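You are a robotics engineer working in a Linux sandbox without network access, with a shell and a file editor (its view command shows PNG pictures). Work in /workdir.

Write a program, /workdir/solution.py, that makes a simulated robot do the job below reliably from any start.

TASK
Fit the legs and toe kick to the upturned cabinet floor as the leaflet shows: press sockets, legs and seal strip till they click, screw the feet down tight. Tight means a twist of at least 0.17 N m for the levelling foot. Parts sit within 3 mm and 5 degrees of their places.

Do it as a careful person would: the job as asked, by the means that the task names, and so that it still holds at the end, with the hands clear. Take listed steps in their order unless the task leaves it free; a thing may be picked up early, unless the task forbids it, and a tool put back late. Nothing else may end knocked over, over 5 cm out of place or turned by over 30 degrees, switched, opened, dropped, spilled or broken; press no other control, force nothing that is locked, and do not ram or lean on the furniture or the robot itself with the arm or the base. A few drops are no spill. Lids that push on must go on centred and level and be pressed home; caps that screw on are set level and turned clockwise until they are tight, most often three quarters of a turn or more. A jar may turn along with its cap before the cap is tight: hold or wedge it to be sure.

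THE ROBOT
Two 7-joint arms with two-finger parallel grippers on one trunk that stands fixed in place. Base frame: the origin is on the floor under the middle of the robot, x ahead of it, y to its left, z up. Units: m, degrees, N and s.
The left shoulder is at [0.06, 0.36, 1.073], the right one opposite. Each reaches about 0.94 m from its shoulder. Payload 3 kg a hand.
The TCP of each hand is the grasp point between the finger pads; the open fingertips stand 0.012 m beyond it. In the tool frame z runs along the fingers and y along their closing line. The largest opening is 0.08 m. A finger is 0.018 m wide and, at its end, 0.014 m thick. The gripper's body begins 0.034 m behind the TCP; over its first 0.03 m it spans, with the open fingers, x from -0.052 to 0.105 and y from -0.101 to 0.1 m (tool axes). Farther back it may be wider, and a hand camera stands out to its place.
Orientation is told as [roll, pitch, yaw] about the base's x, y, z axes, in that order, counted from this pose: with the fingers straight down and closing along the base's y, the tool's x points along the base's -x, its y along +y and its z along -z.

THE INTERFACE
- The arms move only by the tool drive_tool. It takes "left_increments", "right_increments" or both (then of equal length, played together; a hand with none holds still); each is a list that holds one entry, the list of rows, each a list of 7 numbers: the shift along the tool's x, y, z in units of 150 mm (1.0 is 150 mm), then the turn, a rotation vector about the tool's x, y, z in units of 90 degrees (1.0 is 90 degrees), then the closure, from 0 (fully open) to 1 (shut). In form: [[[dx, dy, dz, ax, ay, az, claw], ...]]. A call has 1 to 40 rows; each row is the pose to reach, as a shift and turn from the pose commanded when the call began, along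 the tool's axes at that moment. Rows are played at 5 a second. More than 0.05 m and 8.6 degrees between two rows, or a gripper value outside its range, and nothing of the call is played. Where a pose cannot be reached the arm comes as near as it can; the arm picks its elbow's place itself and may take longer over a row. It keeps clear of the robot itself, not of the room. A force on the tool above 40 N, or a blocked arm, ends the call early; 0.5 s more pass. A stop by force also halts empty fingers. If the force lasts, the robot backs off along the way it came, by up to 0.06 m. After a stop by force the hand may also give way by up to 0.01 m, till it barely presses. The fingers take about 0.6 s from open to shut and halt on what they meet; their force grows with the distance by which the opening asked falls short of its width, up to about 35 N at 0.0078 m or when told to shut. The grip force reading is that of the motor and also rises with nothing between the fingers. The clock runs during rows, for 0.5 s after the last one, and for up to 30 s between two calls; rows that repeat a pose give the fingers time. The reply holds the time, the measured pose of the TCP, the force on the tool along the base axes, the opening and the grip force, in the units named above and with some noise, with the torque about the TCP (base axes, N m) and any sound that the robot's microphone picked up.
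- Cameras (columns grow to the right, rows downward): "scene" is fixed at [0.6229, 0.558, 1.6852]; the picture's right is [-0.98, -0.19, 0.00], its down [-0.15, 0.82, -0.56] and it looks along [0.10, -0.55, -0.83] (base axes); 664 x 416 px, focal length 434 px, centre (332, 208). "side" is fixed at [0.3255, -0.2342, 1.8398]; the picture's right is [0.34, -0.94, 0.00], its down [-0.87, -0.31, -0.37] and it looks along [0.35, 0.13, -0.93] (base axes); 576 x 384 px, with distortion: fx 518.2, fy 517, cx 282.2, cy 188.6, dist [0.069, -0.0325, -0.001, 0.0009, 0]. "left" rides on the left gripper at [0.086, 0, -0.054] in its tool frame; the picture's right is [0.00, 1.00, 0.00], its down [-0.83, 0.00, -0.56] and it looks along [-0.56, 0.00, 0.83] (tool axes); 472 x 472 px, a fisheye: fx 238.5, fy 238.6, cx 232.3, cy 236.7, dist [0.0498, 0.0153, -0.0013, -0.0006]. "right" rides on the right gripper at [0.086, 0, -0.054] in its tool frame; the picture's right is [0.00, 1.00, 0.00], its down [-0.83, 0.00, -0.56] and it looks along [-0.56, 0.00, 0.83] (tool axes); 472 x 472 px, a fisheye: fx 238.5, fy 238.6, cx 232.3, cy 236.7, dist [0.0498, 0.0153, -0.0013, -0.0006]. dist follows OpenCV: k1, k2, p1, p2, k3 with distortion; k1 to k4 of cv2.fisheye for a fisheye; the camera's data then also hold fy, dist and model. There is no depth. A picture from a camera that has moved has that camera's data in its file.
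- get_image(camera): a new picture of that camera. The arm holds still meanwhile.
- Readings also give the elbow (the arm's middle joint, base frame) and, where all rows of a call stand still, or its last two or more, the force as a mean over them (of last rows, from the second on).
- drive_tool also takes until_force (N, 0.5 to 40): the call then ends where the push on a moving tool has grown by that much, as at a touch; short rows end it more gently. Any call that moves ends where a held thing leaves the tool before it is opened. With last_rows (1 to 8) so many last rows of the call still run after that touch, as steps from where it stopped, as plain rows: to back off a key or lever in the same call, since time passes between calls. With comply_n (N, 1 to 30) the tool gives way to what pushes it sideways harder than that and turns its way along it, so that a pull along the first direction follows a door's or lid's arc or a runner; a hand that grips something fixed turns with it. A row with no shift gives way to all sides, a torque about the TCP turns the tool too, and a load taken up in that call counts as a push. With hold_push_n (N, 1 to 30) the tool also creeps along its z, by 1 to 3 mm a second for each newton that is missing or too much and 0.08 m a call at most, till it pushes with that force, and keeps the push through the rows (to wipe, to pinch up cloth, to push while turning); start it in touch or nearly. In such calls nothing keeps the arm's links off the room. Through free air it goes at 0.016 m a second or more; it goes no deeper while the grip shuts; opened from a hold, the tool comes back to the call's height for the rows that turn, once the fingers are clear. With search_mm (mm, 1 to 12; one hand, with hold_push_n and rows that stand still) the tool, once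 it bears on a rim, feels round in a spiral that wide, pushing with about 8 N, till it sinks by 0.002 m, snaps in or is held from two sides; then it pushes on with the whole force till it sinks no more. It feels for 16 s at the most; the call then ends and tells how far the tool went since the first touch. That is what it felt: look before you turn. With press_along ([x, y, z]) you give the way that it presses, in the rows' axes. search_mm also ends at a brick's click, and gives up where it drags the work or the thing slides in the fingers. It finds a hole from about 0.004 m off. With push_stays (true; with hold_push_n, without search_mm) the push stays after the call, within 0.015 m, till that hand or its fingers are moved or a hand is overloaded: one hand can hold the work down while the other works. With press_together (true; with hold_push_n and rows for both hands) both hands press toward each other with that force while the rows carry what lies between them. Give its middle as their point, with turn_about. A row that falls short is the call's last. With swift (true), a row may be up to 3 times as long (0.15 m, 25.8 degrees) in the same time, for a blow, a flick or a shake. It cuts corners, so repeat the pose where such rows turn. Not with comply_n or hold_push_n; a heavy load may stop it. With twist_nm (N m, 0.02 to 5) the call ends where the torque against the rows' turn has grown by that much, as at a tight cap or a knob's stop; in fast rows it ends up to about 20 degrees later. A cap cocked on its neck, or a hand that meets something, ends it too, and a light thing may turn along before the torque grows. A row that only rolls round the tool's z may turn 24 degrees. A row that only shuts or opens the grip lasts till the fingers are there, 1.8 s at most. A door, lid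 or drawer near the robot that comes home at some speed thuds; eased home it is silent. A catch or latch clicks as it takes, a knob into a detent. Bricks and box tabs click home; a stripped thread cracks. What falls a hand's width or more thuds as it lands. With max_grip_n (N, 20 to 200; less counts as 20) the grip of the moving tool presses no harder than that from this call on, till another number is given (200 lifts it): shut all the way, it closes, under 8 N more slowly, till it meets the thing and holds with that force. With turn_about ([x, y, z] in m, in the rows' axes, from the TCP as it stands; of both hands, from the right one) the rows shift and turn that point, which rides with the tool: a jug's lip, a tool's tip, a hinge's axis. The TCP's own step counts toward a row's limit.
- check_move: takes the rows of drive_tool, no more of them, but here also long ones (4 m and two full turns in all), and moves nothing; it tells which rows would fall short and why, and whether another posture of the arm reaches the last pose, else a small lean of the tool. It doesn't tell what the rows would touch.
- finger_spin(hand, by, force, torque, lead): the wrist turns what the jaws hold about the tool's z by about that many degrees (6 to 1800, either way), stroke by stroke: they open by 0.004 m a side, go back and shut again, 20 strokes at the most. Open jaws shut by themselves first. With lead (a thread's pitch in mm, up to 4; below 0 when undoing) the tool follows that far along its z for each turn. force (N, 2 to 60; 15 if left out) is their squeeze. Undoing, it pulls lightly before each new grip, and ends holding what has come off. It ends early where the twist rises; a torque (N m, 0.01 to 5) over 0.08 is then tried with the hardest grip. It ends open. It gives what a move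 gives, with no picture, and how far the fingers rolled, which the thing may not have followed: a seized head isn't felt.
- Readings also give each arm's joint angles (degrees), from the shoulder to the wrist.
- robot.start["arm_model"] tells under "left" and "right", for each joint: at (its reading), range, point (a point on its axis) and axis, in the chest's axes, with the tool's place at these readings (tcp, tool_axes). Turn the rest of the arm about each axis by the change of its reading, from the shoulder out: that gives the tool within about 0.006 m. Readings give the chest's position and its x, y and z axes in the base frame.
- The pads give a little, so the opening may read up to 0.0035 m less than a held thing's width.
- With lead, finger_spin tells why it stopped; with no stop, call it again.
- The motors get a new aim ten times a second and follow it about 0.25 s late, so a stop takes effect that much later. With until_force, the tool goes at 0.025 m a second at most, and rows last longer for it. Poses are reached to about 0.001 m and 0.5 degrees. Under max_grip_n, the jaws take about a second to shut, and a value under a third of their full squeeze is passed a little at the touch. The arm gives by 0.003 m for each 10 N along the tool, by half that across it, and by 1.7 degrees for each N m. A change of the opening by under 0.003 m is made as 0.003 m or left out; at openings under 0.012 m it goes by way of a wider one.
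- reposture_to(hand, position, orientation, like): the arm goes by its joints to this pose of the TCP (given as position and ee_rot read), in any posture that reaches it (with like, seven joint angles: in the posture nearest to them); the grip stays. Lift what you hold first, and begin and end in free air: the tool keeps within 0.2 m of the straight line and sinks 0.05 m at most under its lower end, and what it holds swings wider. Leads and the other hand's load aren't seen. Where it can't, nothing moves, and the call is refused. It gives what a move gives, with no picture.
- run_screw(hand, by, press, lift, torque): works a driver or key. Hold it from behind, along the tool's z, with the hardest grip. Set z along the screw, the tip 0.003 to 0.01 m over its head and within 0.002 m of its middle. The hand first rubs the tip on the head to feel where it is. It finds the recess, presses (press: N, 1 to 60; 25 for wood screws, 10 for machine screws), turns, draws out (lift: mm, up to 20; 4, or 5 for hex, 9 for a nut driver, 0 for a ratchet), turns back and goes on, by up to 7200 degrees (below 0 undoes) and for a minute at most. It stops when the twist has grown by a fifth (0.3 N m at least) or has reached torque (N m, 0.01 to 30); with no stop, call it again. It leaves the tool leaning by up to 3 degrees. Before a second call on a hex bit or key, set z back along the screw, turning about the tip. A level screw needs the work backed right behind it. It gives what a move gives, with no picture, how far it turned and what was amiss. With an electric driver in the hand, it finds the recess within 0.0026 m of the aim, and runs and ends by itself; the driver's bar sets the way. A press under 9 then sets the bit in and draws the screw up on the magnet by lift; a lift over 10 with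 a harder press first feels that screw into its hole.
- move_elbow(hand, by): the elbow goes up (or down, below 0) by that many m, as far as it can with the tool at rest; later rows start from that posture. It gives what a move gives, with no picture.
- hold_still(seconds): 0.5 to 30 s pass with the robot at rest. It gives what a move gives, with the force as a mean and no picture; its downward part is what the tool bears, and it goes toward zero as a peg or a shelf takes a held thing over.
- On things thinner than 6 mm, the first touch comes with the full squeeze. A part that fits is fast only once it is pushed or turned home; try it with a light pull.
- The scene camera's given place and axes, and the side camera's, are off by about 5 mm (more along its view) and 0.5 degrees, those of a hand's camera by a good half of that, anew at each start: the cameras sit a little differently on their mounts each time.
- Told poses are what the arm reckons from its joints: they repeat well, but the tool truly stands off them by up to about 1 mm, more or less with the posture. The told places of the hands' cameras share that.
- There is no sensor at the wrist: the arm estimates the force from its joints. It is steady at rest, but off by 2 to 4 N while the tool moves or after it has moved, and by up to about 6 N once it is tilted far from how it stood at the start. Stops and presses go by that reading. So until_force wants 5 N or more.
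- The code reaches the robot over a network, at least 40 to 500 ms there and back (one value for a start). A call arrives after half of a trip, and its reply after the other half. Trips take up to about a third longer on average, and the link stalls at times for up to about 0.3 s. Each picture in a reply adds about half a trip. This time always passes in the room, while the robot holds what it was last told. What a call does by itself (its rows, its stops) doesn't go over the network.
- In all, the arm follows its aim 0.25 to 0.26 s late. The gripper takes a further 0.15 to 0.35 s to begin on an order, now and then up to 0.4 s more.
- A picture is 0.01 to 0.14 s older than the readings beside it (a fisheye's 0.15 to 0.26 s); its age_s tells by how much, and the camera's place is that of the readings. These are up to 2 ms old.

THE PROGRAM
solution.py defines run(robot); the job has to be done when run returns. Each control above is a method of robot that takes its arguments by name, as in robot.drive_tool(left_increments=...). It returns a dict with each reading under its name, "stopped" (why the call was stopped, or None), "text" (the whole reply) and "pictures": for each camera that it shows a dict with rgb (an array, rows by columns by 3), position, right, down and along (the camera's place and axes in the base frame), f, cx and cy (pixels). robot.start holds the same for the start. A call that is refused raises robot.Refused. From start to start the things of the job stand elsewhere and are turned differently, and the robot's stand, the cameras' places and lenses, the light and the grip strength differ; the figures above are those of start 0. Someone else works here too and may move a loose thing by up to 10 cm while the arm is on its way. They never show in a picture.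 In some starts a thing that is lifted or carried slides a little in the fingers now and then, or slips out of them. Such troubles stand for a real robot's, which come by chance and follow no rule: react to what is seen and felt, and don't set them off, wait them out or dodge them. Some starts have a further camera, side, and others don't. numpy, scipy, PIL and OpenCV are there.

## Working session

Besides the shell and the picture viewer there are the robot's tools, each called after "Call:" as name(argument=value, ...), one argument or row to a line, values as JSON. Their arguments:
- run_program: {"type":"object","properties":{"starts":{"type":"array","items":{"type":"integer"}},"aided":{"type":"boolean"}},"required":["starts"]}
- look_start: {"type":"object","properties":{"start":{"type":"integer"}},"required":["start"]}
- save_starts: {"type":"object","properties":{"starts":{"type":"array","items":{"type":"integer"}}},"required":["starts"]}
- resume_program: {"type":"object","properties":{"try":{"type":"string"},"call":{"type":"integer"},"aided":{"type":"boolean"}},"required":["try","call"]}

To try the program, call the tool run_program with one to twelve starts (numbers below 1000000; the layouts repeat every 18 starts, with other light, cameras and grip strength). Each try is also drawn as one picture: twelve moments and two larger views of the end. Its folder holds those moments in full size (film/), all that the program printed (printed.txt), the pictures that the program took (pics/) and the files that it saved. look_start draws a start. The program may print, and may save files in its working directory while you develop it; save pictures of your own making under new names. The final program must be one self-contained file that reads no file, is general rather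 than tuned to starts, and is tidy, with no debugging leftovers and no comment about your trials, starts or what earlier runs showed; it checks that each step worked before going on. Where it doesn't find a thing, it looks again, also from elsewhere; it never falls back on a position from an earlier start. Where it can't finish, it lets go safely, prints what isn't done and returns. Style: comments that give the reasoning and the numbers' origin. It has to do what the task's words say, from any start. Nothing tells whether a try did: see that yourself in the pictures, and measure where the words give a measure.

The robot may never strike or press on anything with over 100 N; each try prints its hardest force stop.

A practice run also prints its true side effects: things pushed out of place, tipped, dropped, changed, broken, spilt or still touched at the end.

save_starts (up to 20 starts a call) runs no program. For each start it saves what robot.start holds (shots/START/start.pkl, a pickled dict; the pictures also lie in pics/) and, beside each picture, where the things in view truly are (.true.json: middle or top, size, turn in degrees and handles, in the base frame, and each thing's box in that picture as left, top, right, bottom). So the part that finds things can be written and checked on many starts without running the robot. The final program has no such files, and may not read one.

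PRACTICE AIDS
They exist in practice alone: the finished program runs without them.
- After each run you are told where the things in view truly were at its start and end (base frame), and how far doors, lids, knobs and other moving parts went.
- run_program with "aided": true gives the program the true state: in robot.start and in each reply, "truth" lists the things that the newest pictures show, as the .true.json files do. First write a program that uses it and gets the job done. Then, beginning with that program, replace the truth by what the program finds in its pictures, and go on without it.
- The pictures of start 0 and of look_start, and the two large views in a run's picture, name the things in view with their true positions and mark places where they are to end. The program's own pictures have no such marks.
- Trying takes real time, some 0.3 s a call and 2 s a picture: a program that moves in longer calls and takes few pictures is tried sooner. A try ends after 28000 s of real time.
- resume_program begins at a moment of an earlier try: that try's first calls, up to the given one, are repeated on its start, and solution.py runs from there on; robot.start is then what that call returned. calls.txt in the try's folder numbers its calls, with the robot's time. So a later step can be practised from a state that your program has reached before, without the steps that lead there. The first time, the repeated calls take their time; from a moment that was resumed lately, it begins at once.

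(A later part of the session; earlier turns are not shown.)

```bash
cd /workdir/dev; cat src/10_geometry.py src/20_parts.py
```

```text
import contextlib
import copy
import dataclasses
import functools
import itertools

import cv2
import numpy as np
from scipy.ndimage import maximum_filter1d, uniform_filter
from scipy.optimize import least_squares
from scipy.spatial import ConvexHull, cKDTree
from scipy.spatial.transform import Rotation

# ---------------------------------------------------------------------------------------------
# Geometry. A pose is a 4 x 4 matrix; lengths are in metres and angles in degrees.
# ---------------------------------------------------------------------------------------------
MM = 0.001
X, Y, Z = np.eye(3)


def shift(offset):
    pose = np.eye(4)
    pose[:3, 3] = offset
    return pose


def spin(axis, degrees, about=(0, 0, 0)):
    pose = np.eye(4)
    pose[:3, :3] = cv2.Rodrigues(np.radians(degrees) * np.asarray(axis, float))[0]
    pose[:3, 3] = about - pose[:3, :3] @ about
    return pose


def inverse(pose):
    return np.linalg.inv(pose)


def apply(pose, points):
    return np.asarray(points) @ pose[:3, :3].T + pose[:3, 3]


def place(pose):
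    return pose[:3, 3].copy()


def norm(vectors):
    return np.linalg.norm(vectors, axis=-1)


def unit(vectors):
    return vectors / (norm(vectors)[..., None] + 1e-12)


def wrap(degrees, period=360):
    return (degrees + period / 2) % period - period / 2


def bearing(vector):
    return np.degrees(np.arctan2(vector[1], vector[0]))


def angle(a, b):
    return np.degrees(np.arccos(np.clip(unit(a) @ unit(b), -1, 1)))


def rotation_vector(pose):
    return Rotation.from_matrix(pose[:3, :3]).as_rotvec(degrees=True)


def swing(a, b, about=(0, 0, 0)):
    """The shortest turn that takes direction a to direction b."""
    return spin(unit(np.cross(a, b)), angle(a, b), about)


def nudge(step, about=(0, 0, 0)):
    """Six numbers, a shift and a rotation vector, as a pose."""
    return shift(step[:3]) @ spin(step[3:], 1, about)


def apart(a, b):
    """How far two poses are from each other, in metres and in degrees."""
    return norm(place(a) - place(b)), norm(rotation_vector(inverse(a) @ b))


class Solid:
    """The convex hull of some points (mm). Every shape is made of a few of these."""

    def __init__(self, points):
        points = np.asarray(points, float) * MM
        hull = ConvexHull(points)
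        self.corners, self.centre = points[hull.vertices], points[hull.vertices].mean(0)
        self.facets, self.facet_planes = points[hull.simplices], hull.equations
        planes = np.unique(hull.equations.round(7), axis=0)
        self.normals, self.offsets = planes[:, :3], -planes[:, 3]
        self.neighbours, self.radius = hull.neighbors, norm(self.corners - self.centre).max()

    def may_hide(self, eye, other):
        """A quick test: do the balls round the two overlap, as seen from the eye?"""
        a, b = self.centre - eye, other.centre - eye
        far_a, far_b = (a @ a) ** 0.5, (b @ b) ** 0.5
        apart = a / far_a - b / far_b
        return (apart @ apart) ** 0.5 < 1.5 * (self.radius / far_a + other.radius / far_b)

    def gap(self, points):
        """Distance from the outside, a little too small off the edges; below 0 inside."""
        return (points @ self.normals.T - self.offsets).max(-1)

    def entry(self, eye, points, grow):
        """Where each ray from the eye enters (1 = at its point); infinite for a miss."""
        slope = (points - eye) @ self.normals.T + 1e-12
        reach = (self.offsets + grow - self.normals @ eye) / slope
        enter = np.where(slope < 0, reach, 0).max(-1)
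        leave = np.where(slope > 0, reach, np.inf).min(-1)
        return np.where(enter < leave, enter, np.inf)

    def rim(self, eye, spacing):
        """Points on the edges between facets seen and unseen, and the way out at each."""
        seen = self.facet_planes @ np.r_[eye, 1] > 0
        facet, opposite = np.nonzero(seen[:, None] & ~seen[self.neighbours])
        start = self.facets[facet, (opposite + 1) % 3]
        run = self.facets[facet, (opposite + 2) % 3] - start
        ends = np.cumsum(norm(run))
        marks = np.arange(spacing / 2, norm(run).sum(), spacing)
        edge = np.searchsorted(ends, marks)
        points = start[edge] + run[edge] * (1 - (ends[edge] - marks) / norm(run)[edge])[:, None]
        out = unit(np.cross(points - eye, run[edge]))
        return points, out * np.sign(((points - self.centre) * out).sum(1))[:, None]

    @functools.cache
    def skin(self, spacing):
        """Points all over the surface, about one to a cube of that size, and the corners."""
        points = []
        for facet in self.facets:
            count = int(2 * norm(facet - facet[[1, 2, 0]]).max() / spacing) + 1
            i, j = np.triu_indices(count + 1)
            points.append(np.c_[i, j - i, count - j] / count @ facet)
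        points = np.concatenate(points)
        outer_first = points[np.argsort(-norm(points - self.centre))]
        _, first = np.unique((outer_first / spacing).round(), axis=0, return_index=True)
        return outer_first[first]


def box(x, y, z, chamfer=0):
    """Each of x, y and z is a range, or the half width of a centred one."""
    ranges = np.array([r if np.ndim(r) else (-r, r) for r in (x, y, z)], float)
    inner = ranges + [chamfer, -chamfer]
    return Solid([corner for axis in np.eye(3, dtype=bool)
                  for corner in itertools.product(*np.where(axis[:, None], ranges, inner))])


def lathe(*profile, x=0, y=0, sides=36):
    """A body of revolution about z, from (radius, height) pairs."""
    turn = np.arange(sides) * 2 * np.pi / sides
    return Solid([(x + r * np.cos(t), y + r * np.sin(t), z) for r, z in profile for t in turn])


class Thing:
    """Solids at a pose. A part also has its Kind and, in the jaws, the Grip by which it is held."""

    def __init__(self, solids, pose, kind=None, grip=None):
        self.solids, self.pose, self.kind, self.grip = solids, pose, kind, grip
        self.corners = np.concatenate([solid.corners for solid in solids])
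        self.local_centre = (self.corners.min(0) + self.corners.max(0)) / 2
        self.radius = norm(self.corners - self.local_centre).max()

    @property
    def centre(self):
        return apply(self.pose, self.local_centre)

    def at(self, pose):
        twin = copy.copy(self)
        twin.pose = pose
        return twin

    def heights(self):
        z = apply(self.pose, self.corners)[:, 2]
        return z.min(), z.max()

    def gap(self, points, within):
        """The least distance to any of the points, or `within` if that is less."""
        near = apply(inverse(self.pose), points[norm(points - self.centre) < self.radius + within])
        return min(solid.gap(near).min(initial=within) for solid in self.solids)

    def entry(self, eye, points, grow=0.0):
        back = inverse(self.pose)
        eye, points = apply(back, eye), apply(back, points)
        return np.min([solid.entry(eye, points, grow) for solid in self.solids], axis=0)

    def outline(self, eye, spacing):
        """Points on the silhouette as seen from the eye, and the way out at each."""
        eye = apply(inverse(self.pose), eye)
        rims = []
        for solid in self.solids:
            points, out = solid.rim(eye, spacing)
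            free = np.ones(len(points), bool)
            for other in self.solids:
                if other is not solid and other.may_hide(eye, solid):
                    free &= np.isinf(other.entry(eye, points + 0.2 * MM * out, 0))
            rims.append((points[free], out[free]))
        points, out = (np.concatenate(column) for column in zip(*rims))
        return apply(self.pose, points), out @ self.pose[:3, :3].T

    def skin(self, spacing):
        return apply(self.pose, np.concatenate([solid.skin(spacing) for solid in self.solids]))

    def core(self):
        """Points well inside the main solid."""
        main = self.solids[0]
        return apply(self.pose, 0.7 * main.skin(6 * MM) + 0.3 * main.centre)


# ---------------------------------------------------------------------------------------------
# The parts, the cabinet floor and the hand. All sizes (mm) are measured from close pictures.
# A part's frame has its origin at the middle of its underside, as it stands when fitted.
# ---------------------------------------------------------------------------------------------
@dataclasses.dataclass(eq=False)
class Grip:
    """A way for the jaws to hold a part."""
    width: float        # between the jaws
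    handles: list       # places for the pads' middle
    run: np.ndarray     # how far from there they may be, either way, if need be
    across: np.ndarray  # the line along which the jaws close
    step: int = 360     # all this repeats after such a turn about z; 15 stands for a round place


@dataclasses.dataclass(eq=False)
class Kind:
    name: str
    count: int
    solids: list        # the main one comes first
    period: int         # it fits the same after this turn about z; 0: after any turn
    shade: tuple        # least and most brightness, as a share of the bench's
    seat: float         # height of its origin over the panel once fitted
    entry: float        # how far above that it first meets what takes it
    bears: float        # and how far above that it rests till it is pressed or screwed home
    rests: list         # the turns from upright in which it lies still on a flat top, upright first
    grips: list         # the one by which it is fitted comes first
    delivered: int = 0  # the rest in which it is laid out

    def at(self, pose, grip=None):
        return Thing(self.solids, pose, self, grip or self.grips[0])

    def resting(self, rest, spot, yaw=0):
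        """The part lying so, with its middle over a spot of the ground."""
        thing = self.at(spin(Z, yaw) @ rest)
        return thing.at(shift(spot - thing.centre * [1, 1, 0] - thing.heights()[0] * Z) @ thing.pose)


PEGS = list(itertools.product((-16, 16), repeat=2))
CLIP_X, CLIP_Y = 95, 38         # the clips' middles, along the toe kick and off it


def clip(x):
    """One of the toe kick's C-shaped clips, with its stem and its plate."""
    ring = [Solid([(x + r * np.cos(t), CLIP_Y + r * np.sin(t), z) for r in (16.8, 19.7)
                   for t in np.radians([start, start + 19]) for z in (44, 56)])
            for start in range(47, 313, 19)]
    return ring + [box((x - 6, x + 6), (8, 20), (44, 56)), box((x - 19, x + 19), (8, 10), (36, 63))]


# The slanting rests follow from the sizes: plate and collar, stem and disc, edge and clips.
SOCKET = Kind('socket', 4, [box(25.5, 25.5, (10.5, 17.7), 1.4), lathe((20.4, 15), (20.4, 40))]
              + [lathe((3.3, 0), (4.3, 2), (4.3, 11), x=x, y=y, sides=8) for x, y in PEGS],
              period=90, shade=(0, 1.0), seat=-10, entry=10, bears=2,
              rests=[spin(Y, turn) for turn in (0, 102, 180)],
              grips=[Grip(40.5, [30 * Z], 8 * Z, Y, 15), Grip(51, [12 * Z, (-14, 0, 13)], 8 * X, Y, 90)])
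# A lying leg is taken near its plain end, which leaves room for the other hand.
LEG = Kind('leg', 4, [lathe((14.4, 0), (16.1, 1.7), (16.1, 58.8), (13.4, 62.2)),
                      lathe((10.7, 61), (10.7, 73), (9.7, 74))],
           period=0, shade=(0.5, 5), seat=8, entry=22, bears=2.5,
           rests=[spin(Y, turn) for turn in (0, 90)], delivered=1,
           grips=[Grip(32, [49 * Z], 10 * Z, Y, 15), Grip(32, [16 * Z], 14 * Z, Y, 10)])
# A foot is held by the rim of its disc, by its stem, or from end to end.
FOOT = Kind('foot', 4, [lathe((25.2, 19), (25.4, 30.6), (24.8, 32)),
                        lathe((14.7, 0), (15.6, 0.9), (15.6, 20))],
            period=0, shade=(0, 1.3), seat=70, entry=12, bears=9,
            rests=[spin(Y, turn) for turn in (0, 62, 90, 180)],
            grips=[Grip(50, [26 * Z], 4 * Z, Y, 15), Grip(31, [6 * Z], 3 * Z, Y, 15),
                   Grip(32, [(12, 0, 16)], 4 * X, Z, 90)])
# The toe kick is held by its top edge, by a clip, or by its bottom edge.
BOARD = Kind('toe kick', 1, [box(134, 8, (0, 80))] + clip(CLIP_X) + clip(-CLIP_X),
             period=360, shade=(0.3, 6), seat=0, entry=38, bears=0,
             rests=[spin(X, turn) for turn in (0, -41.5, 90)],
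             grips=[Grip(16, [63 * Z, 66 * Z], 70 * X, Y),
                    Grip(32, [(x - 2.7, 52, 50) for x in (CLIP_X, -CLIP_X)], 2 * Z, X),
                    Grip(16, [15 * Z], 110 * X, Y)])
# The strip is taken off its middle: the camera then sees an end, and so any slide.
STRIP = Kind('seal strip', 1, [box(134, 10.3, (0, 13)), box(134, 1.5, (12, 21))],
             period=180, shade=(0.3, 4), seat=70.3, entry=10.5, bears=2,
             rests=[spin(X, turn) for turn in (0, 90)],
             grips=[Grip(20.5, [(40, 0, 9), (-40, 0, 9)], 50 * X, Y),
                    Grip(21, [(40, 0, 10.5), (-40, 0, 10.5)], 50 * X, Z)])
KINDS = [SOCKET, LEG, BOARD, FOOT, STRIP]       # in the leaflet's order
# The far stations come first, so that a leaning hand never has to reach over a taller part.
STEPS = [(kind, station) for kind in KINDS for station in (range(4) if kind.count > 1 else [None])]

# The panel's frame: origin at the middle of its top, x away from its front edge.
PANEL = [box(125, 134, (-18, 0))]
STATIONS = np.array([(86, 95, 0), (86, -95, 0), (-44, 95, 0), (-44, -95, 0)]) * MM
HOLES = np.array([station + np.array([x, y, 0]) * MM for station in STATIONS for x, y in PEGS])
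HOLE = [lathe((4.7, -0.1), (4.7, 0), sides=24)]
CORNER_BLOCKS = [box(sorted((85 * x, 140 * x)), sorted((95 * y, 149 * y)), (-18, -3))
                 for x in (1, -1) for y in (1, -1)]

# The leaflet's stand is a wedge; its origin is at the middle of its front edge.
LEAFLET = [Solid([(x, y, z) for x, z in ((0, 0), (193, 0), (193, 265)) for y in (-210, 210)])]


@functools.cache
def hand_solids(opening):
    """The hand in the tool frame at an opening in whole mm; its camera sees the first five."""
    half = opening / 2
    solids = []
    for side in (1, -1):
        solids.append(box(9, sorted((side * half, side * (half + 14))), (-5, 12.5)))
        solids.append(Solid([(x, side * (half + y), z) for x in (-11, 11)
                             for y, z in ((0, -5), (14, -5), (27, -20), (27, -34), (0, -34))]))
    body = Solid([(side * x, y, z) for side in (1, -1) for y in (-102, 102)
                  for x, z in ((21, -34), (33, -100))])
    plug, camera, stay = (box((-52, -25), 17, (-80, -45)), box((74, 108), 16, (-85, -48)),
                          box((30, 80), 10, (-100, -70)))
    wrist, knob = lathe((48, -260), (48, -100), sides=16), box(95, 28, (-150, -115))
    return solids + [body, plug, camera, stay, wrist, knob]
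```

```bash
cd /workdir/dev; cat src/40_arm.py src/60_job.py
```

```text
# ---------------------------------------------------------------------------------------------
# Moving an arm.
# ---------------------------------------------------------------------------------------------
class Trouble(Exception):
    """A step went wrong in a way that a new look and another attempt may mend."""


DOWN = np.diag([-1.0, 1.0, -1.0, 1.0])      # the tool with its fingers straight down
FINGERTIP = 12 * MM                         # beyond the TCP
PAD = 3.75 * MM                             # a pad's middle, beyond the TCP
OPEN = 0.08
FULL_STRETCH = 0.716                        # shoulder to wrist; a straight arm has 0.719


def tool(yaw, pitch=0, roll=0):
    return spin(Z, yaw) @ spin(Y, pitch) @ spin(X, roll) @ DOWN


def aimed(point, yaw, pitch, distance):
    """The tool pose whose camera has the point in the middle of its picture, that far away."""
    pose = tool(yaw, pitch)
    return shift(point - apply(pose @ CAMERA, distance * Z)) @ pose


def backed(pose, distance):
    return pose @ shift(-distance * Z)


def raised(pose, height):
    return shift(height * Z) @ pose


def lean_and_yaw(pose):
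    """The tool's orientation as a turn about the vertical and then a lean (rotation vector)."""
    lean = swing(-Z, pose[:3, 2])
    return rotation_vector(lean), bearing(lean[:3, :3].T @ -pose[:3, 0])


class Arm:
    def __init__(self, robot, readings, name):
        self.robot, self.readings, self.name = robot, readings, name
        self.side = 1 if name == 'left' else -1
        self.shoulder = np.array(readings['chest position']) + [0.06, 0.36 * self.side, 0]
        self.mount = np.zeros(6)        # where its camera truly sits, from the told pose
        self.drift = np.zeros(3)        # where this arm reads a point, from where the right one does
        self.held = None                # the part in the fingers, posed in the tool frame
        self.pinch = 0.0                # the opening at which it was gripped
        self.heard = ''
        self.snags = []                 # poses at which something went wrong
        self.aim, self.closure = self.pose, 1 - min(self.opening / OPEN, 1)

    def call(self, control, **arguments):
        try:
            reply = getattr(self.robot, control)(**arguments)
        except self.robot.Refused as refusal:
            raise Trouble(f'the robot refused: {refusal}') from refusal
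        self.readings.update(reply)
        self.heard += ' ' + str(reply.get('heard', ''))
        return reply

    def reading(self, name):
        return self.readings[f'{self.name}_{name}']

    @property
    def pose(self):
        return shift(self.reading('position') - self.drift) @ tool(*self.reading('ee_rot')[::-1])

    @property
    def opening(self):
        return self.reading('opening')

    @property
    def load(self):
        """The held part where it is in the room."""
        return self.held.at(self.pose @ self.held.pose)

    def mid_yaw(self, point):
        """The yaw at which the last joint is in the middle of its range of 164 degrees each way."""
        return bearing(point - self.shoulder) - 45 * self.side

    def stretch(self, pose):
        """Shoulder to wrist; the wrist is 0.207 m behind the TCP and 0.088 m aside."""
        fingers = pose[..., :3, 2]
        wrist = pose[..., :3, 3] - 0.207 * fingers - self.shoulder
        return np.hypot(norm(np.cross(wrist, fingers)) - 0.088, (wrist * fingers).sum(-1))

    def strain(self, pose):
        """0 for an easy pose, more toward the arm's limits or near a snag, infinite beyond."""
        stretch = self.stretch(pose)
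        if stretch > FULL_STRETCH or pose[1, 3] * self.side < -0.32:     # the other arm rests there
            return np.inf
        twist = abs(wrap(lean_and_yaw(pose)[1] - self.mid_yaw(place(pose))))
        if twist > 152:
            return np.inf
        snagged = sum(ramp(norm(np.divide(apart(pose, snag), (0.05, 30))), 1, 0) for snag in self.snags)
        return (25 * ramp(stretch, 0.68, FULL_STRETCH) ** 2 + 10 * ramp(twist, 110, 152) + twist / 60
                + 20 * snagged)

    def within_reach(self, pose, stretch):
        """The pose, drawn toward the shoulder till the arm is stretched no more than that."""
        while self.stretch(pose) > stretch:
            pose = shift(MM * unit(self.shoulder - place(pose)) * [1, 1, 0]) @ pose
        return pose

    def path(self, waypoints, pace=0.04, start=None):
        """Poses a row apart. The yaw always goes the way round that the last joint allows."""
        poses = []
        for a, b in itertools.pairwise([self.aim if start is None else start, *waypoints]):
            ends = []
            for pose in (a, b):
                lean, yaw = lean_and_yaw(pose)
                mid = self.mid_yaw(place(pose))
                ends.append(np.r_[place(pose), lean, mid + wrap(yaw - mid)])
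            change = ends[1] - ends[0]
            turn = np.hypot(norm(change[3:6]), change[6])
            # Downward it goes at half the pace: whatever is met there cannot give way.
            count = int(max(norm(change[:3]) / pace, -change[2] / 0.02, turn / 6.8)) + 1
            for row in np.linspace(*ends, count + 1)[1:]:
                poses.append(nudge(row[:6]) @ tool(row[6]))
        return poses

    def drive(self, poses, **options):
        """Plays the poses, in as many calls as it takes. Returns why it was stopped, or None."""
        while poses:
            steps = [inverse(self.aim) @ pose for pose in poses[:40]]
            turns = [rotation_vector(step) for step in steps]
            count = next((i for i, turn in enumerate(turns) if norm(turn) > 165), len(steps))
            rows = [[*(place(step) / 0.15).tolist(), *(turn / 90).tolist(), float(self.closure)]
                    for step, turn in zip(steps[:count], turns)]
            reply = self.call('drive_tool', **{self.name + '_increments': [rows]}, **options)
            # Rows count from the commanded pose. The arm lands some 0.4 mm off it at random, so
            # it is tracked, and taken from the readings where the robot has changed it.
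            goal, poses = poses[count - 1], poses[count:]
            error = inverse(goal) @ self.pose
            if reply['stopped'] or 'hold_push_n' in options or norm(place(error)) > 2 * MM:
                self.aim = self.pose
            else:
                self.aim = goal @ nudge(0.3 * np.r_[place(error), rotation_vector(error)])
            if self.held and (self.opening < self.pinch / 3 or 'left the tool' in str(reply['stopped'])):
                name, self.held = self.held.kind.name, None
                raise Trouble(f'the {name} slipped out of the {self.name} hand')
            if reply['stopped']:
                return reply['stopped']
        return None

    def raise_elbow(self):
        """Left to itself the elbow wanders sideways, and the right one has a wall beside it.
        Joints 2 and 3 tell how far the arm's plane leans from the upright."""
        second, third = np.sin(np.radians(self.reading('joint angles')[1:3]))
        if abs(second * third) > np.sin(np.radians(15)):
            self.call('move_elbow', hand=self.name, by=0.3)

    def move(self, *waypoints, pace=0.04):
        """Through free air, a few rows at a time so as to mind the elbow. The last pose is
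        repeated, so that the arm stands still for a picture."""
        goal = waypoints[-1]
        poses, stopped = self.path(waypoints, pace) + [goal], None
        while poses and not stopped:
            self.raise_elbow()
            count = 6 if len(poses) > 8 else 8
            stopped, poses = self.drive(poses[:count]), poses[count:]
        if not stopped and 2 * MM < apart(self.pose, goal)[0] < 0.03:      # what was left of a push
            stopped = self.drive(self.path([goal]) + [goal])
        distance, turn = apart(self.pose, goal)
        if stopped or distance > 5 * MM or turn > 4:
            raise Trouble(f'the {self.name} arm did not get there ({stopped or "out of reach"})')

    def feel(self, *waypoints, pace=0.002, force=6):
        """Moves till there or till it touches something; returns how far short it stopped."""
        self.drive(self.path(waypoints, pace), until_force=force)
        return apart(self.pose, waypoints[-1])[0]

    def downward(self):
        """The way to aim for a straight push down. A loaded arm gives so that its hand would skid
        outward; aiming a fifth toward the shoulder cancels that."""
        return unit(0.2 * unit((self.shoulder - place(self.aim)) * [1, 1, 0]) - Z)

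    def press(self, poses, force, **options):
        """Plays the poses while pushing down. The push stays on afterward."""
        along = (self.downward() @ self.aim[:3, :3]).tolist()
        return self.drive(poses, hold_push_n=force, press_along=along, **options)

    def open(self, opening):
        self.held, self.closure = None, 1 - opening / OPEN
        self.drive([self.aim])

    def grip(self, held, force=200, square=True):
        """Shuts the jaws on a part. The pads give, so the opening reads up to 3.5 mm too little."""
        self.closure = 1
        self.drive([self.aim] * 2, max_grip_n=force)
        excess = self.opening / MM - held.grip.width
        if self.opening < 5 * MM or (square and not -4 < excess < 2.5):
            raise Trouble(f'the {self.name} hand did not get hold of the {held.kind.name}')
        self.held, self.pinch = held, self.opening

    def look(self):
        picture = self.call('get_image', camera=self.name)['pictures'][self.name]
        return View(picture, self.mount, self.pose, self.opening)


# ---------------------------------------------------------------------------------------------
# The job.
# ---------------------------------------------------------------------------------------------
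# Where a hand stands to look the bench over, three views at a time: how far ahead of the panel's
# middle and aside of it, and the hand's yaw and pitch. The last round is for the panel itself.
ROUNDS = [((-0.03, 0.31, 0, 10), (0.13, 0.31, 0, 0), (0.07, 0.36, -75, 10)),
          ((-0.10, 0.22, 20, 15), (0.12, 0.37, -30, 5), (-0.02, 0.37, -110, 10)),
          ((-0.05, 0.07, 0, 10), (0.02, 0.10, -80, 10), (-0.10, 0.0, 25, 20))]


def aligned(thing, seat):
    """The least motion that takes the part to the seat, given its symmetry."""
    motion = shift(place(seat) - place(thing.pose)) @ swing(thing.pose[:3, 2], seat[:3, 2], place(thing.pose))
    if thing.kind.period:
        off = bearing((inverse(seat) @ motion @ thing.pose)[:, 0])
        motion = spin(seat[:3, 2], -wrap(off, thing.kind.period), place(seat)) @ motion
    return motion


class Job:
    def __init__(self, robot):
        readings = dict(robot.start)
        self.arms = self.left, self.right = [Arm(robot, readings, name) for name in ('left', 'right')]
        self.active = self.right    # the arm that last set out
        self.world = None
        self.first_views, self.first_things = [], []
        self.unseen = 0             # how many parts the last search left unfound
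        self.misses = 0             # failed attempts with the present hold on a part
        self.fruitless = 0          # searches in a row that gave nothing to take
        self.doubted = []           # places where a close look did not bear a find out

    def partner(self, arm):
        return self.right if arm is self.left else self.left

    # ----- Getting about

    def route(self, arm, goal):
        """Over whatever is in the way with 20 mm of room (else 8); if need be, bowed toward the
        robot to get round the leaflet."""
        if self.world is None:
            return arm.move(goal)
        arm.snags.append(goal)      # till it has got there
        cloud, straight = self.world.cloud(), arm.path([goal])
        for room, inward in itertools.product((0.02, 0.008), (0, 0.06, 0.12)):
            middle = shift(-inward * X) @ straight[(len(straight) - 1) // 2]
            way = self.world.overpass(arm, [arm.aim] + arm.path([middle, goal], pace=0.019), cloud, room)
            if way:
                arm.move(*way, goal)
                return arm.snags.pop()
        raise Trouble(f'no free way for the {arm.name} arm')

    def park(self, arm):
        home = shift([0.60, 0.56, 1.02] if arm is self.left else [0.64, -0.43, 1.03]) @ tool(0)
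        if apart(arm.pose, home)[0] > 0.01:
            self.route(arm, home)

    def travel(self, arm, goal):
        self.park(self.partner(arm))
        self.active = arm
        self.route(arm, goal)

    def look_from(self, arm, pose):
        self.travel(arm, arm.within_reach(pose, 0.69))
        return arm.look()

    # ----- Finding things

    def find_panel(self):
        """The panel's rough pose from its 16 peg holes, whose spacing also tells its height."""
        for x, y in ((0.51, -0.15), (0.58, 0.0), (0.58, -0.3), (0.45, -0.05)):
            view = self.look_from(self.right, shift([x, y, 1.08]) @ tool(0))
            for below in (0.34, 0.36, 0.32, 0.38, 0.30, 0.40, 0.28):
                middle = np.array([x + 0.17, y, 1.08 - below])
                panel, count = match_panel(find_holes(view, middle, 0.3))
                if count >= 13:
                    return panel
        raise Trouble('the cabinet floor was not found')

    def calibrate_hand(self, arm, rough):
        """Finds how the camera sits on this hand, and returns the panel's pose as it sees it."""
        views = []
        for ahead, aside, yaw, pitch, distance in (
                (-0.01, -0.07, 0, 10, 0.26), (-0.01, 0.07, 0, 10, 0.26), (-0.01, 0.03, 50, 10, 0.22),
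                (0.04, 0.03, -10, 0, 0.20), (-0.03, 0.02, -70, 10, 0.22), (-0.01, 0.03, -150, 15, 0.24)):
            point = apply(rough, [ahead, aside * arm.side, 0])
            views.append(self.look_from(arm, aimed(point, yaw * arm.side, pitch, distance)))
        found = calibrate(views, rough)
        if found:
            # Pictures leave 2 mm of doubt between the camera's height and the panel's: feel it.
            touch = shift(apply(found[1], [-0.08, 0.02 * arm.side, FINGERTIP])) @ tool(-45 * arm.side)
            arm.closure = 1
            arm.move(raised(touch, 0.05), raised(touch, 0.012))
            touched = arm.feel(raised(touch, -0.012), force=5) > 3 * MM
            found = touched and calibrate(views, found[1], arm.pose[2, 3] - FINGERTIP)
            arm.move(raised(touch, 0.02))
            arm.closure = 0
            arm.move(raised(touch, 0.2))
        if not found:
            raise Trouble(f'the {arm.name} camera could not be set up on the peg holes')
        arm.mount, panel = found
        return panel

    def survey(self, arm, panel, stands):
        return [self.look_from(arm, shift(place(panel) + [ahead, aside * arm.side, 0.25])
                               @ tool(yaw * arm.side, pitch))
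                for ahead, aside, yaw, pitch in stands]

    def collect(self, views, side, on_panel=False, as_delivered=False):
< truncated lines 311-423 >
...across shows this hand's camera
        little but its end, so that is left to the other hand's."""
        if view or arm.held.kind is not LEG or abs(arm.held.pose[2, 2]) > 0.7:
            view = view or arm.look()
            others = [] if apart(view.hand.pose, arm.pose)[0] < MM else [hand(arm.pose, arm.opening)]
            load, support = fit_held(view, arm.load, arm.pose, others)
            if support > 0.5:
                arm.held = load.at(inverse(arm.pose) @ load.pose)

    def close_in(self, grasp):
        """From the hover pose to the part, and grips it."""
        arm = grasp.arm
        arm.snags.append(grasp.pose)
        if arm.feel(grasp.pose, pace=0.005, force=7) > 2 * MM:
            raise Trouble(f'the {arm.name} hand met something on its way to the {grasp.thing.kind.name}')
        arm.grip(grasp.held, square=grasp.square)
        arm.snags.pop()
        self.misses = 0 if grasp.square else 2
        if not grasp.square:
            arm.held = squared_up(arm.held, arm.opening)

    def take(self, grasp):
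        arm, thing, world = grasp.arm, grasp.thing, self.world
        arm.closure = 1 - grasp.opening / OPEN
        # A long part is looked at from higher up, so that an end of it shows.
        self.travel(arm, backed(grasp.pose, HOVER if thing.radius < 0.1 else 0.13))
        view = arm.look()
        others = [other for other in world.loose + world.fixtures() if other is not thing]
        measured, support = judge([view], thing, others)
        world.review([view])
        # Grey on white has faint edges. So what a new search has found again is believed on less.
        if support < (0.3 if any(norm(thing.centre - centre) < 0.01 for centre in self.doubted) else 0.55):
            self.doubted.append(thing.centre)
            world.loose = [other for other in world.loose if other is not thing]
            arm.snags.append(grasp.pose)
            raise Trouble(f'the {thing.kind.name} is not where it was')
        thing.pose = measured.pose
        if world.hindrance(grasp, world.cloud(without=thing)) == np.inf:
            raise Trouble(f'there is less room round the {thing.kind.name} than it seemed')
        arm.move(backed(grasp.pose, 0.045))
        world.loose = [other for other in world.loose if other is not thing]
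        self.close_in(grasp)
        arm.move(raised(arm.aim, 0.035), pace=0.015)
        self.check_hold(arm)

    def let_go(self, arm):
        if arm.held:
            arm.open(min(arm.opening + PLAY, OPEN))
        arm.move(backed(arm.aim, HOVER), pace=0.02)

    def hand_over(self, giver, pose, grasp):
        taker = grasp.arm
        self.travel(giver, pose)
        taker.closure = 1 - grasp.opening / OPEN
        self.route(taker, backed(grasp.pose, 0.11))
        taker.move(backed(grasp.pose, 0.05))
        self.check_hold(giver, taker.look())
        grasp.thing.pose = inverse(aligned(giver.load, grasp.thing.pose)) @ grasp.thing.pose
        givers = hand(giver.pose, giver.opening + PLAY).skin(6 * MM)
        if hand(grasp.pose, grasp.opening).gap(givers, 0.01) < 2 * MM:
            raise Trouble(f'the {grasp.thing.kind.name} has slid in the {giver.name} hand')
        taker.move(backed(grasp.pose, 0.04))
        self.close_in(grasp)
        self.let_go(giver)
        self.park(giver)
        self.active = taker
        self.check_hold(taker)

    def lay_down(self, arm, station):
        pose, laid = self.choose_laying(arm, station)
        self.travel(arm, raised(pose, 0.03))
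        arm.feel(raised(pose, -8 * MM), force=5)
        self.world.loose.append(laid)
        self.let_go(arm)

    # ----- Fitting

    def sight_seat(self, view, kind, station, hidden_by):
        """The part's seat as this picture shows it. The same picture shows the held part, so the
        errors of arm and camera drop out."""
        world = self.world
        holes = [Thing(HOLE, world.panel @ shift(hole)) for number, hole in enumerate(HOLES)
                 if (SOCKET, number // 4) not in world.fitted]
        seat = world.seat(kind, station)
        fit = Fit([view], holes + world.assembly(), [2 * MM, 2 * MM, 0.5 * MM, 0, 0, 0.5],
                  shift(place(seat)), hidden_by + world.loose, windows=(3, 2, 1.2, 0.8))
        if fit.support < 0.4:       # a poor picture: the panel's last measure has to do
            return seat
        # The panel has 2 mm of play between its corner blocks; the bench keeps its height.
        world.bench.panel = raised(fit.motion @ world.panel, -fit.step[2])
        return fit.motion @ seat

    def set_on(self, arm, station, pose):
        """Lines the part up over its seat and lowers it till it bears. Returns the seated pose."""
        kind = arm.held.kind
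        above = (kind.entry + 12) * MM
        self.travel(arm, raised(pose, above))
        for _ in range(3):
            view = arm.look()
            self.check_hold(arm, view)
            pose = aligned(arm.load, self.sight_seat(view, kind, station, [arm.load])) @ arm.pose
            distance, turn = apart(arm.pose, raised(pose, above))
            if distance < 2.5 * MM and turn < 1.5:
                break
            arm.move(raised(pose, above))
        arm.heard = ''
        arm.feel(raised(pose, above - 8 * MM), raised(pose, -MM))
        if arm.pose[2, 3] - pose[2, 3] > (kind.bears + 2.5) * MM:       # caught on a rim: feel round
            arm.press([arm.aim] * 10, 10, search_mm=4)
        return pose

    def press_home(self, arm, pose):
        """Presses the part till it clicks. The strip does so only within 2 mm of its place, and
        nothing guides it lengthwise, so it is also tried a little to either side."""
        kind, lengthwise = arm.held.kind, arm.load.pose[:3, 0]
        for offset in (0, 1.5, -1.5, 3, -3, 4.5, -4.5) if kind is STRIP else (0,):
            if kind is STRIP and 'snap' not in arm.heard:
                slide = (place(pose) - place(arm.pose)) @ lengthwise + offset * MM
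                arm.drive([shift(slide * lengthwise + MM * Z) @ arm.pose] * 3)
            if 'snap' not in arm.heard:
                arm.press([arm.aim] * 10, 30)
            for _ in range(5):      # beyond 30 N, in steps of about 4 N up to the robot's own stop
                if 'snap' in arm.heard or arm.drive([shift(2.2 * MM * arm.downward()) @ arm.aim] * 3):
                    break
            arm.press([arm.aim] * 5, 2)
            if 'snap' in arm.heard:
                return
            if arm.pose[2, 3] - pose[2, 3] > (kind.bears + 3) * MM:
                break
        raise Trouble(f'the {kind.name} did not click')

    def stroke(self, arm, station, span):
        """Turns the gripped foot clockwise under a light push, as far as the hand has room, and
        lets go. Returns how high the foot then stands and the twist that it held against."""
        world, start, axis = self.world, arm.aim, place(arm.load.pose)
        foot, arm.held = arm.held, None     # once on its thread it is never lifted: the leg would come too
        turned, stopped = 0, None
        while turned < span - 12 and not stopped:
            # 90 degrees a call, so that the push is taken up anew as the foot sinks.
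            turns = np.linspace(turned, min(turned + 90, span - 12), 13)[1:]
            level = raised(start, arm.pose[2, 3] - start[2, 3])
            stopped = arm.press([spin(Z, -turn, axis) @ level for turn in turns], 5, twist_nm=0.5)
            turned = turns[-1]
        # The wrist's own friction blurs its torque by 0.2 N m. So the pads are wound on till they
        # slip on a tight foot, and the twist is what the reading drops by as they let go.
        arm.drive([spin(Z, -turn, axis) @ arm.aim for turn in (3, 6, 9, 12, 12, 12)])
        proud = (arm.pose @ foot.pose)[2, 3] - world.seat(FOOT, station)[2, 3]
        twist = arm.reading('wrist_torque')[2]
        arm.open(clearing(foot))
        world.note_fitted(FOOT, station, proud)
        return proud, twist - arm.reading('wrist_torque')[2]

    def sight_foot(self, view, station):
        """How far above its seat the picture shows a foot that stands on its leg."""
        world = self.world
        foot = FOOT.at(raised(world.seat(FOOT, station), 4 * MM))
        others = world.assembly(set(world.fitted) - {(FOOT, station)})
        fit = Fit([view], [foot], [MM / 2, MM / 2, 5 * MM, 0, 0, 0], foot.pose, others)
        world.note_fitted(FOOT, station, 4 * MM + fit.step[2])
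        return 4 * MM + fit.step[2]

    def screw_down(self, station):
        """Tightens a foot that stands on its leg, stroke by stroke, from the roomiest hold."""
        world = self.world
        foot = world.fitted.pop((FOOT, station))
        cloud = world.cloud()
        world.fitted[FOOT, station] = foot
        holds = [(arm, from_above(FOOT, 0, pitch)) for arm in self.arms for pitch in range(-30, 31, 5)]
        arm, held = min(holds, key=lambda hold: world.seating(*hold, station, cloud)[0]
                        + 10 * (hold[0] is not self.active))
        _, start, span = world.seating(arm, held, station, cloud)
        if span == 0:
            raise Trouble('there is no room to turn the foot')
        axis, proud = place(world.seat(FOOT, station)), foot.pose[2, 3] - FOOT.seat * MM
        arm.closure = 1 - clearing(held) / OPEN
        # The thread's pitch is 3 mm, so three turns take the foot home; six are allowed.
        for _ in range(6 * 360 // (span - 12) + 1):
            ways = [spin(Z, -turn, axis) @ raised(start, proud + 4 * MM) for turn in np.arange(0, span + 1, 6.5)]
            nearest = min(range(len(ways)), key=lambda i: apart(ways[i], arm.aim)[1])
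            if np.less(apart(ways[nearest], arm.aim), (8 * MM, 8)).all():
                arm.move(*ways[nearest::-1], raised(start, proud))      # back round the foot
            else:
                self.travel(arm, backed(raised(start, proud), HOVER))
                arm.feel(raised(start, proud), pace=0.005, force=7)
            # Under 25 N of grip the pads slip at about 0.5 N m, which spares the thread.
            del world.fitted[FOOT, station]     # till the jaws have found it there
            arm.grip(FOOT.at(inverse(arm.pose) @ raised(start, proud) @ held.pose), force=25)
            proud, twist = self.stroke(arm, station, span)
            if twist > 0.26:        # half as much again as the 0.17 N m asked for
                self.let_go(arm)
                if proud > 4 * MM or ALWAYS_SIGHT:      # jammed, or only the hand's reckoning has drifted?
                    proud = self.sight_foot(arm.look(), station)
                if proud < 4 * MM:
                    return
        raise Trouble('the foot does not get tight')

    def install(self, arm, station, pose, span):
        kind = arm.held.kind
        pose = self.set_on(arm, station, pose)
        proud = arm.pose[2, 3] - pose[2, 3]
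        if kind is FOOT:
            self.stroke(arm, station, span)
            return
        if kind is not BOARD:
            self.press_home(arm, pose)
        elif proud > 5 * MM:        # its clips just slide down the legs
            raise Trouble('the toe kick does not go on')
        self.world.note_fitted(kind, station)
        self.world.done.add((kind, station))
        self.let_go(arm)

    def advance(self, kind, station):
        """Does the next step toward having a part of that kind home at the station."""
        world = self.world
        arm = next((arm for arm in self.arms if arm.held), None)
        if arm is None:
            self.search(kind, station)
            if (kind, station) in world.fitted:
                self.screw_down(station)
                return world.done.add((kind, station))
            # What has fallen on the panel comes first: it may be in the way there.
            things = [thing for thing in world.loose if thing.kind is kind]
            things = [thing for thing in things if world.bench.on_panel(thing.centre)] or things
            grasp = (self.choose_grasp(things, square_grasps, station)
                     or self.choose_grasp(things, square_grasps) or self.choose_grasp(things, awkward_grasps))
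            self.fruitless = 0 if grasp else self.fruitless + 1
            if grasp is None:       # those that it could not take are looked for anew as well
                world.loose, self.unseen = [thing for thing in world.loose if thing not in things], 0
                raise Trouble(f'no {kind.name} is in sight and in reach')
            return self.take(grasp)
        cloud = world.cloud()
        if self.misses < 2:     # else a fresh hold is the likeliest cure
            cost, pose, span = world.seating(arm, arm.held, station, cloud)
            if cost < np.inf:
                return self.install(arm, station, pose, span)
            if angle(arm.held.pose[:3, 2], -Z) > 40 or arm.held.grip is not kind.grips[0]:
                cost, pose, grasp = world.passing(arm, self.partner(arm), arm.held, station, cloud)
                if cost < np.inf:
                    return self.hand_over(arm, pose, grasp)
        return self.lay_down(arm, station)

    def back_off(self):
        """Gets both hands clear of whatever they were at: the empty ones first."""
        self.misses += 1
        for arm in sorted(self.arms, key=lambda arm: arm.held is not None):
            with contextlib.suppress(Trouble):
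                if arm.held:
                    arm.move(raised(arm.aim, 0.05))
                elif arm.pose[2, 3] < 1.0:
                    arm.open(min(max(arm.opening + 0.01, 0.035), OPEN))
                    arm.move(backed(arm.aim, 0.05))

    def persist(self, step, finished, attempts):
        """Repeats the step till the condition holds, backing off from whatever goes wrong."""
        for _ in range(attempts):
            try:
                step()
            except Trouble as trouble:
                print(f'Trouble: {trouble}.')
                self.back_off()
            if finished():
                return True
        return False

    def work(self):
        if self.persist(self.set_up, lambda: self.world, 3):
            for step in STEPS:
                self.persist(lambda: self.advance(*step), lambda: step in self.world.done or self.fruitless > 2, 20)
                if step not in self.world.done:
                    break

    def leave(self):
        """Puts down what is still held, takes the hands clear, and tells what is not done."""
        for arm in self.arms:
            if arm.held:
                self.persist(lambda: self.lay_down(arm, ...), lambda: not arm.held, 3)
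            self.persist(lambda: self.park(arm), lambda: arm.pose[2, 3] > 1.0, 3)
        undone = [kind.name for kind, station in STEPS
                  if not self.world or (kind, station) not in self.world.done]
        print('Not done: ' + ', '.join(undone) + '.' if undone else 'All parts are fitted.')


def run(robot):
    job = Job(robot)
    try:
        job.work()
    finally:
        job.leave()
```

```bash
cd /workdir/dev; sed -n 106,228p src/60_job.py
```

```text
        return [self.look_from(arm, shift(place(panel) + [ahead, aside * arm.side, 0.25])
                               @ tool(yaw * arm.side, pitch))
                for ahead, aside, yaw, pitch in stands]

    def collect(self, views, side, on_panel=False, as_delivered=False):
        """The lacking parts that the views show on that side of the bench, with their support."""
        world, bench = self.world, self.world.bench
        span = sorted(world.panel[1, 3] + side * np.array((-0.15, 0.2) if on_panel else (0.1, 0.6)))
        area = np.array([[bench.low[0], max(span[0], bench.low[1] - 0.02)], [bench.high[0], span[1]]])
        grounds = [bench.height, world.panel[2, 3]] if on_panel else [bench.height]
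        kinds = [kind for kind in KINDS if world.lacking(kind)]
        models = [kind.resting(rest, ground * Z) for kind in kinds for ground in grounds
                  for rest in ([kind.rests[kind.delivered]] if as_delivered else kind.rests)]
        return find_parts(views, models, world.guesses() if on_panel else [], area, bench,
                          world.loose + world.fixtures(), [] if as_delivered else kinds)

    def adopt(self, found):
        """Takes the best finds for the lacking parts. One that lies in what was taken for clutter
        has to be a sure find, and the clutter is then mapped anew."""
        world = self.world
        for thing in sorted(found, key=found.get, reverse=True):
            cluttered = thing.gap(world.clutter, 1) <= 0
            on_leg = [station for station in range(4) if thing.kind is FOOT
                      and apart(thing.pose, world.seat(FOOT, station))[0] < 0.015]
            if on_leg:      # it may have caught the thread, and must not be lifted then
                world.note_fitted(FOOT, on_leg[0], FOOT.bears * MM)
            elif world.lacking(thing.kind) and (found[thing] > 0.75 or not cluttered):
                world.loose = [other for other in world.loose if not overlap(thing, other)] + [thing]
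                if cluttered:
                    self.first_things.append(copy.copy(thing))
                    world.clutter = find_clutter(self.first_views, world.bench, self.first_things)

    def set_up(self):
        self.left.drift = np.zeros(3)
        panel = self.calibrate_hand(self.right, self.find_panel())
        views = {self.right: self.survey(self.right, panel, ROUNDS[0])}
        self.left.drift = place(self.calibrate_hand(self.left, panel)) - place(panel)
        views[self.left] = self.survey(self.left, panel, ROUNDS[0])
        self.first_views = views[self.left] + views[self.right]
        bench = Bench(panel, self.first_views)
        self.world = world = World(bench, find_leaflet(self.first_views, bench))
        self.adopt({thing: support for arm in self.arms
                    for thing, support in self.collect(views[arm], arm.side, as_delivered=True).items()})
        self.first_things = [copy.copy(thing) for thing in world.loose + world.fixtures()]
        world.clutter = find_clutter(self.first_views, bench, self.first_things)

    def search(self, kind, station):
        """Looks over the bench again, nearest places first, while a part that has gone astray is
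        not found or none of the kind is known."""
        world = self.world
        here = (place(self.active.pose) - place(world.panel))[1]
        rounds = sorted(itertools.product(self.arms, ROUNDS),
                        key=lambda entry: abs(entry[0].side * entry[1][0][1] - here)
                        + 0.2 * (entry[1] is ROUNDS[1]))
        for arm, stands in rounds:
            if sum(map(world.lacking, KINDS)) <= self.unseen and (
                    (kind, station) in world.fitted or any(thing.kind is kind for thing in world.loose)):
                break
            views = self.survey(arm, world.panel, stands)
            world.review(views)
            self.adopt(self.collect(views, arm.side, stands is ROUNDS[2]))
        self.unseen = sum(map(world.lacking, KINDS))

    # ----- Choosing how

    def onward(self, arm, held, station, cloud):
        """The cost of getting a held part to its seat without laying it down."""
        if angle(held.pose[:3, 2], -Z) < 40 and held.grip is held.kind.grips[0]:
            return self.world.seating(arm, held, station, cloud)[0]
        return 10 + self.world.passing(arm, self.partner(arm), held, station, cloud)[0]

    def choose_grasp(self, things, ways, station=..., limit=np.inf):
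        """The cheapest of the ways to take one of the things. If a station is given, the part has
        to get there without being laid down, and that counts too."""
        world, options, known, best = self.world, [], {}, None
        for thing, arm in itertools.product(things, self.arms):
            cloud = world.cloud(without=thing)
            for grasp in itertools.chain(*(ways(arm, thing, grip) for grip in thing.kind.grips)):
                upright = station is not ... and is_upright(thing)
                options.append((grasp.cost + (world.seating(arm, grasp.held, station)[0] if upright else 0),
                                grasp, cloud))
        for least, grasp, cloud in sorted(options, key=lambda option: option[0]):
            if least >= limit:
                break
            grasp.cost += world.hindrance(grasp, cloud)
            if grasp.cost < limit and station is not ...:
                # Grasps that hold the part alike, but for its symmetry, go on alike.
                pose, period = grasp.held.pose, grasp.thing.kind.period
                key = (grasp.arm, grasp.held.grip, *pose[:3, 2].round(2), *place(pose).round(3),
                       period and round(bearing(pose[1, :3])) % period)
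                if key not in known:
                    known[key] = self.onward(grasp.arm, grasp.held, station, cloud)
                grasp.cost += known[key]
            if grasp.cost < limit:
                best, limit = grasp, grasp.cost
        return best

    def choose_laying(self, arm, station):
        """The way to set the held part down from which it can be taken on best."""
        world, kind = self.world, arm.held.kind
        near = place(world.panel) + ([0, 0, 0] if kind is SOCKET else [-0.03, 0.25 * arm.side, 0])
        best, limit = None, 100
        for count, way in enumerate(itertools.islice(world.layings(arm, arm.held, near), 0, 72, 3)):
            grasp = station is not ... and self.choose_grasp([way[1]], square_grasps, station, limit)
            if grasp:
                best, limit = way, grasp.cost
            elif best is None:
                best = way
            if limit < 25 + 5 * count:
                break
        if best is None:
            raise Trouble(f'no place to lay the {kind.name} down')
        return best

    # ----- Handling

    def check_hold(self, arm, view=None):
        """Measures how the part sits in the fingers. A leg held across shows this hand's camera
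        little but its end, so that is left to the other hand's."""
        if view or arm.held.kind is not LEG or abs(arm.held.pose[2, 2]) > 0.7:
            view = view or arm.look()
            others = [] if apart(view.hand.pose, arm.pose)[0] < MM else [hand(arm.pose, arm.opening)]
            load, support = fit_held(view, arm.load, arm.pose, others)
```

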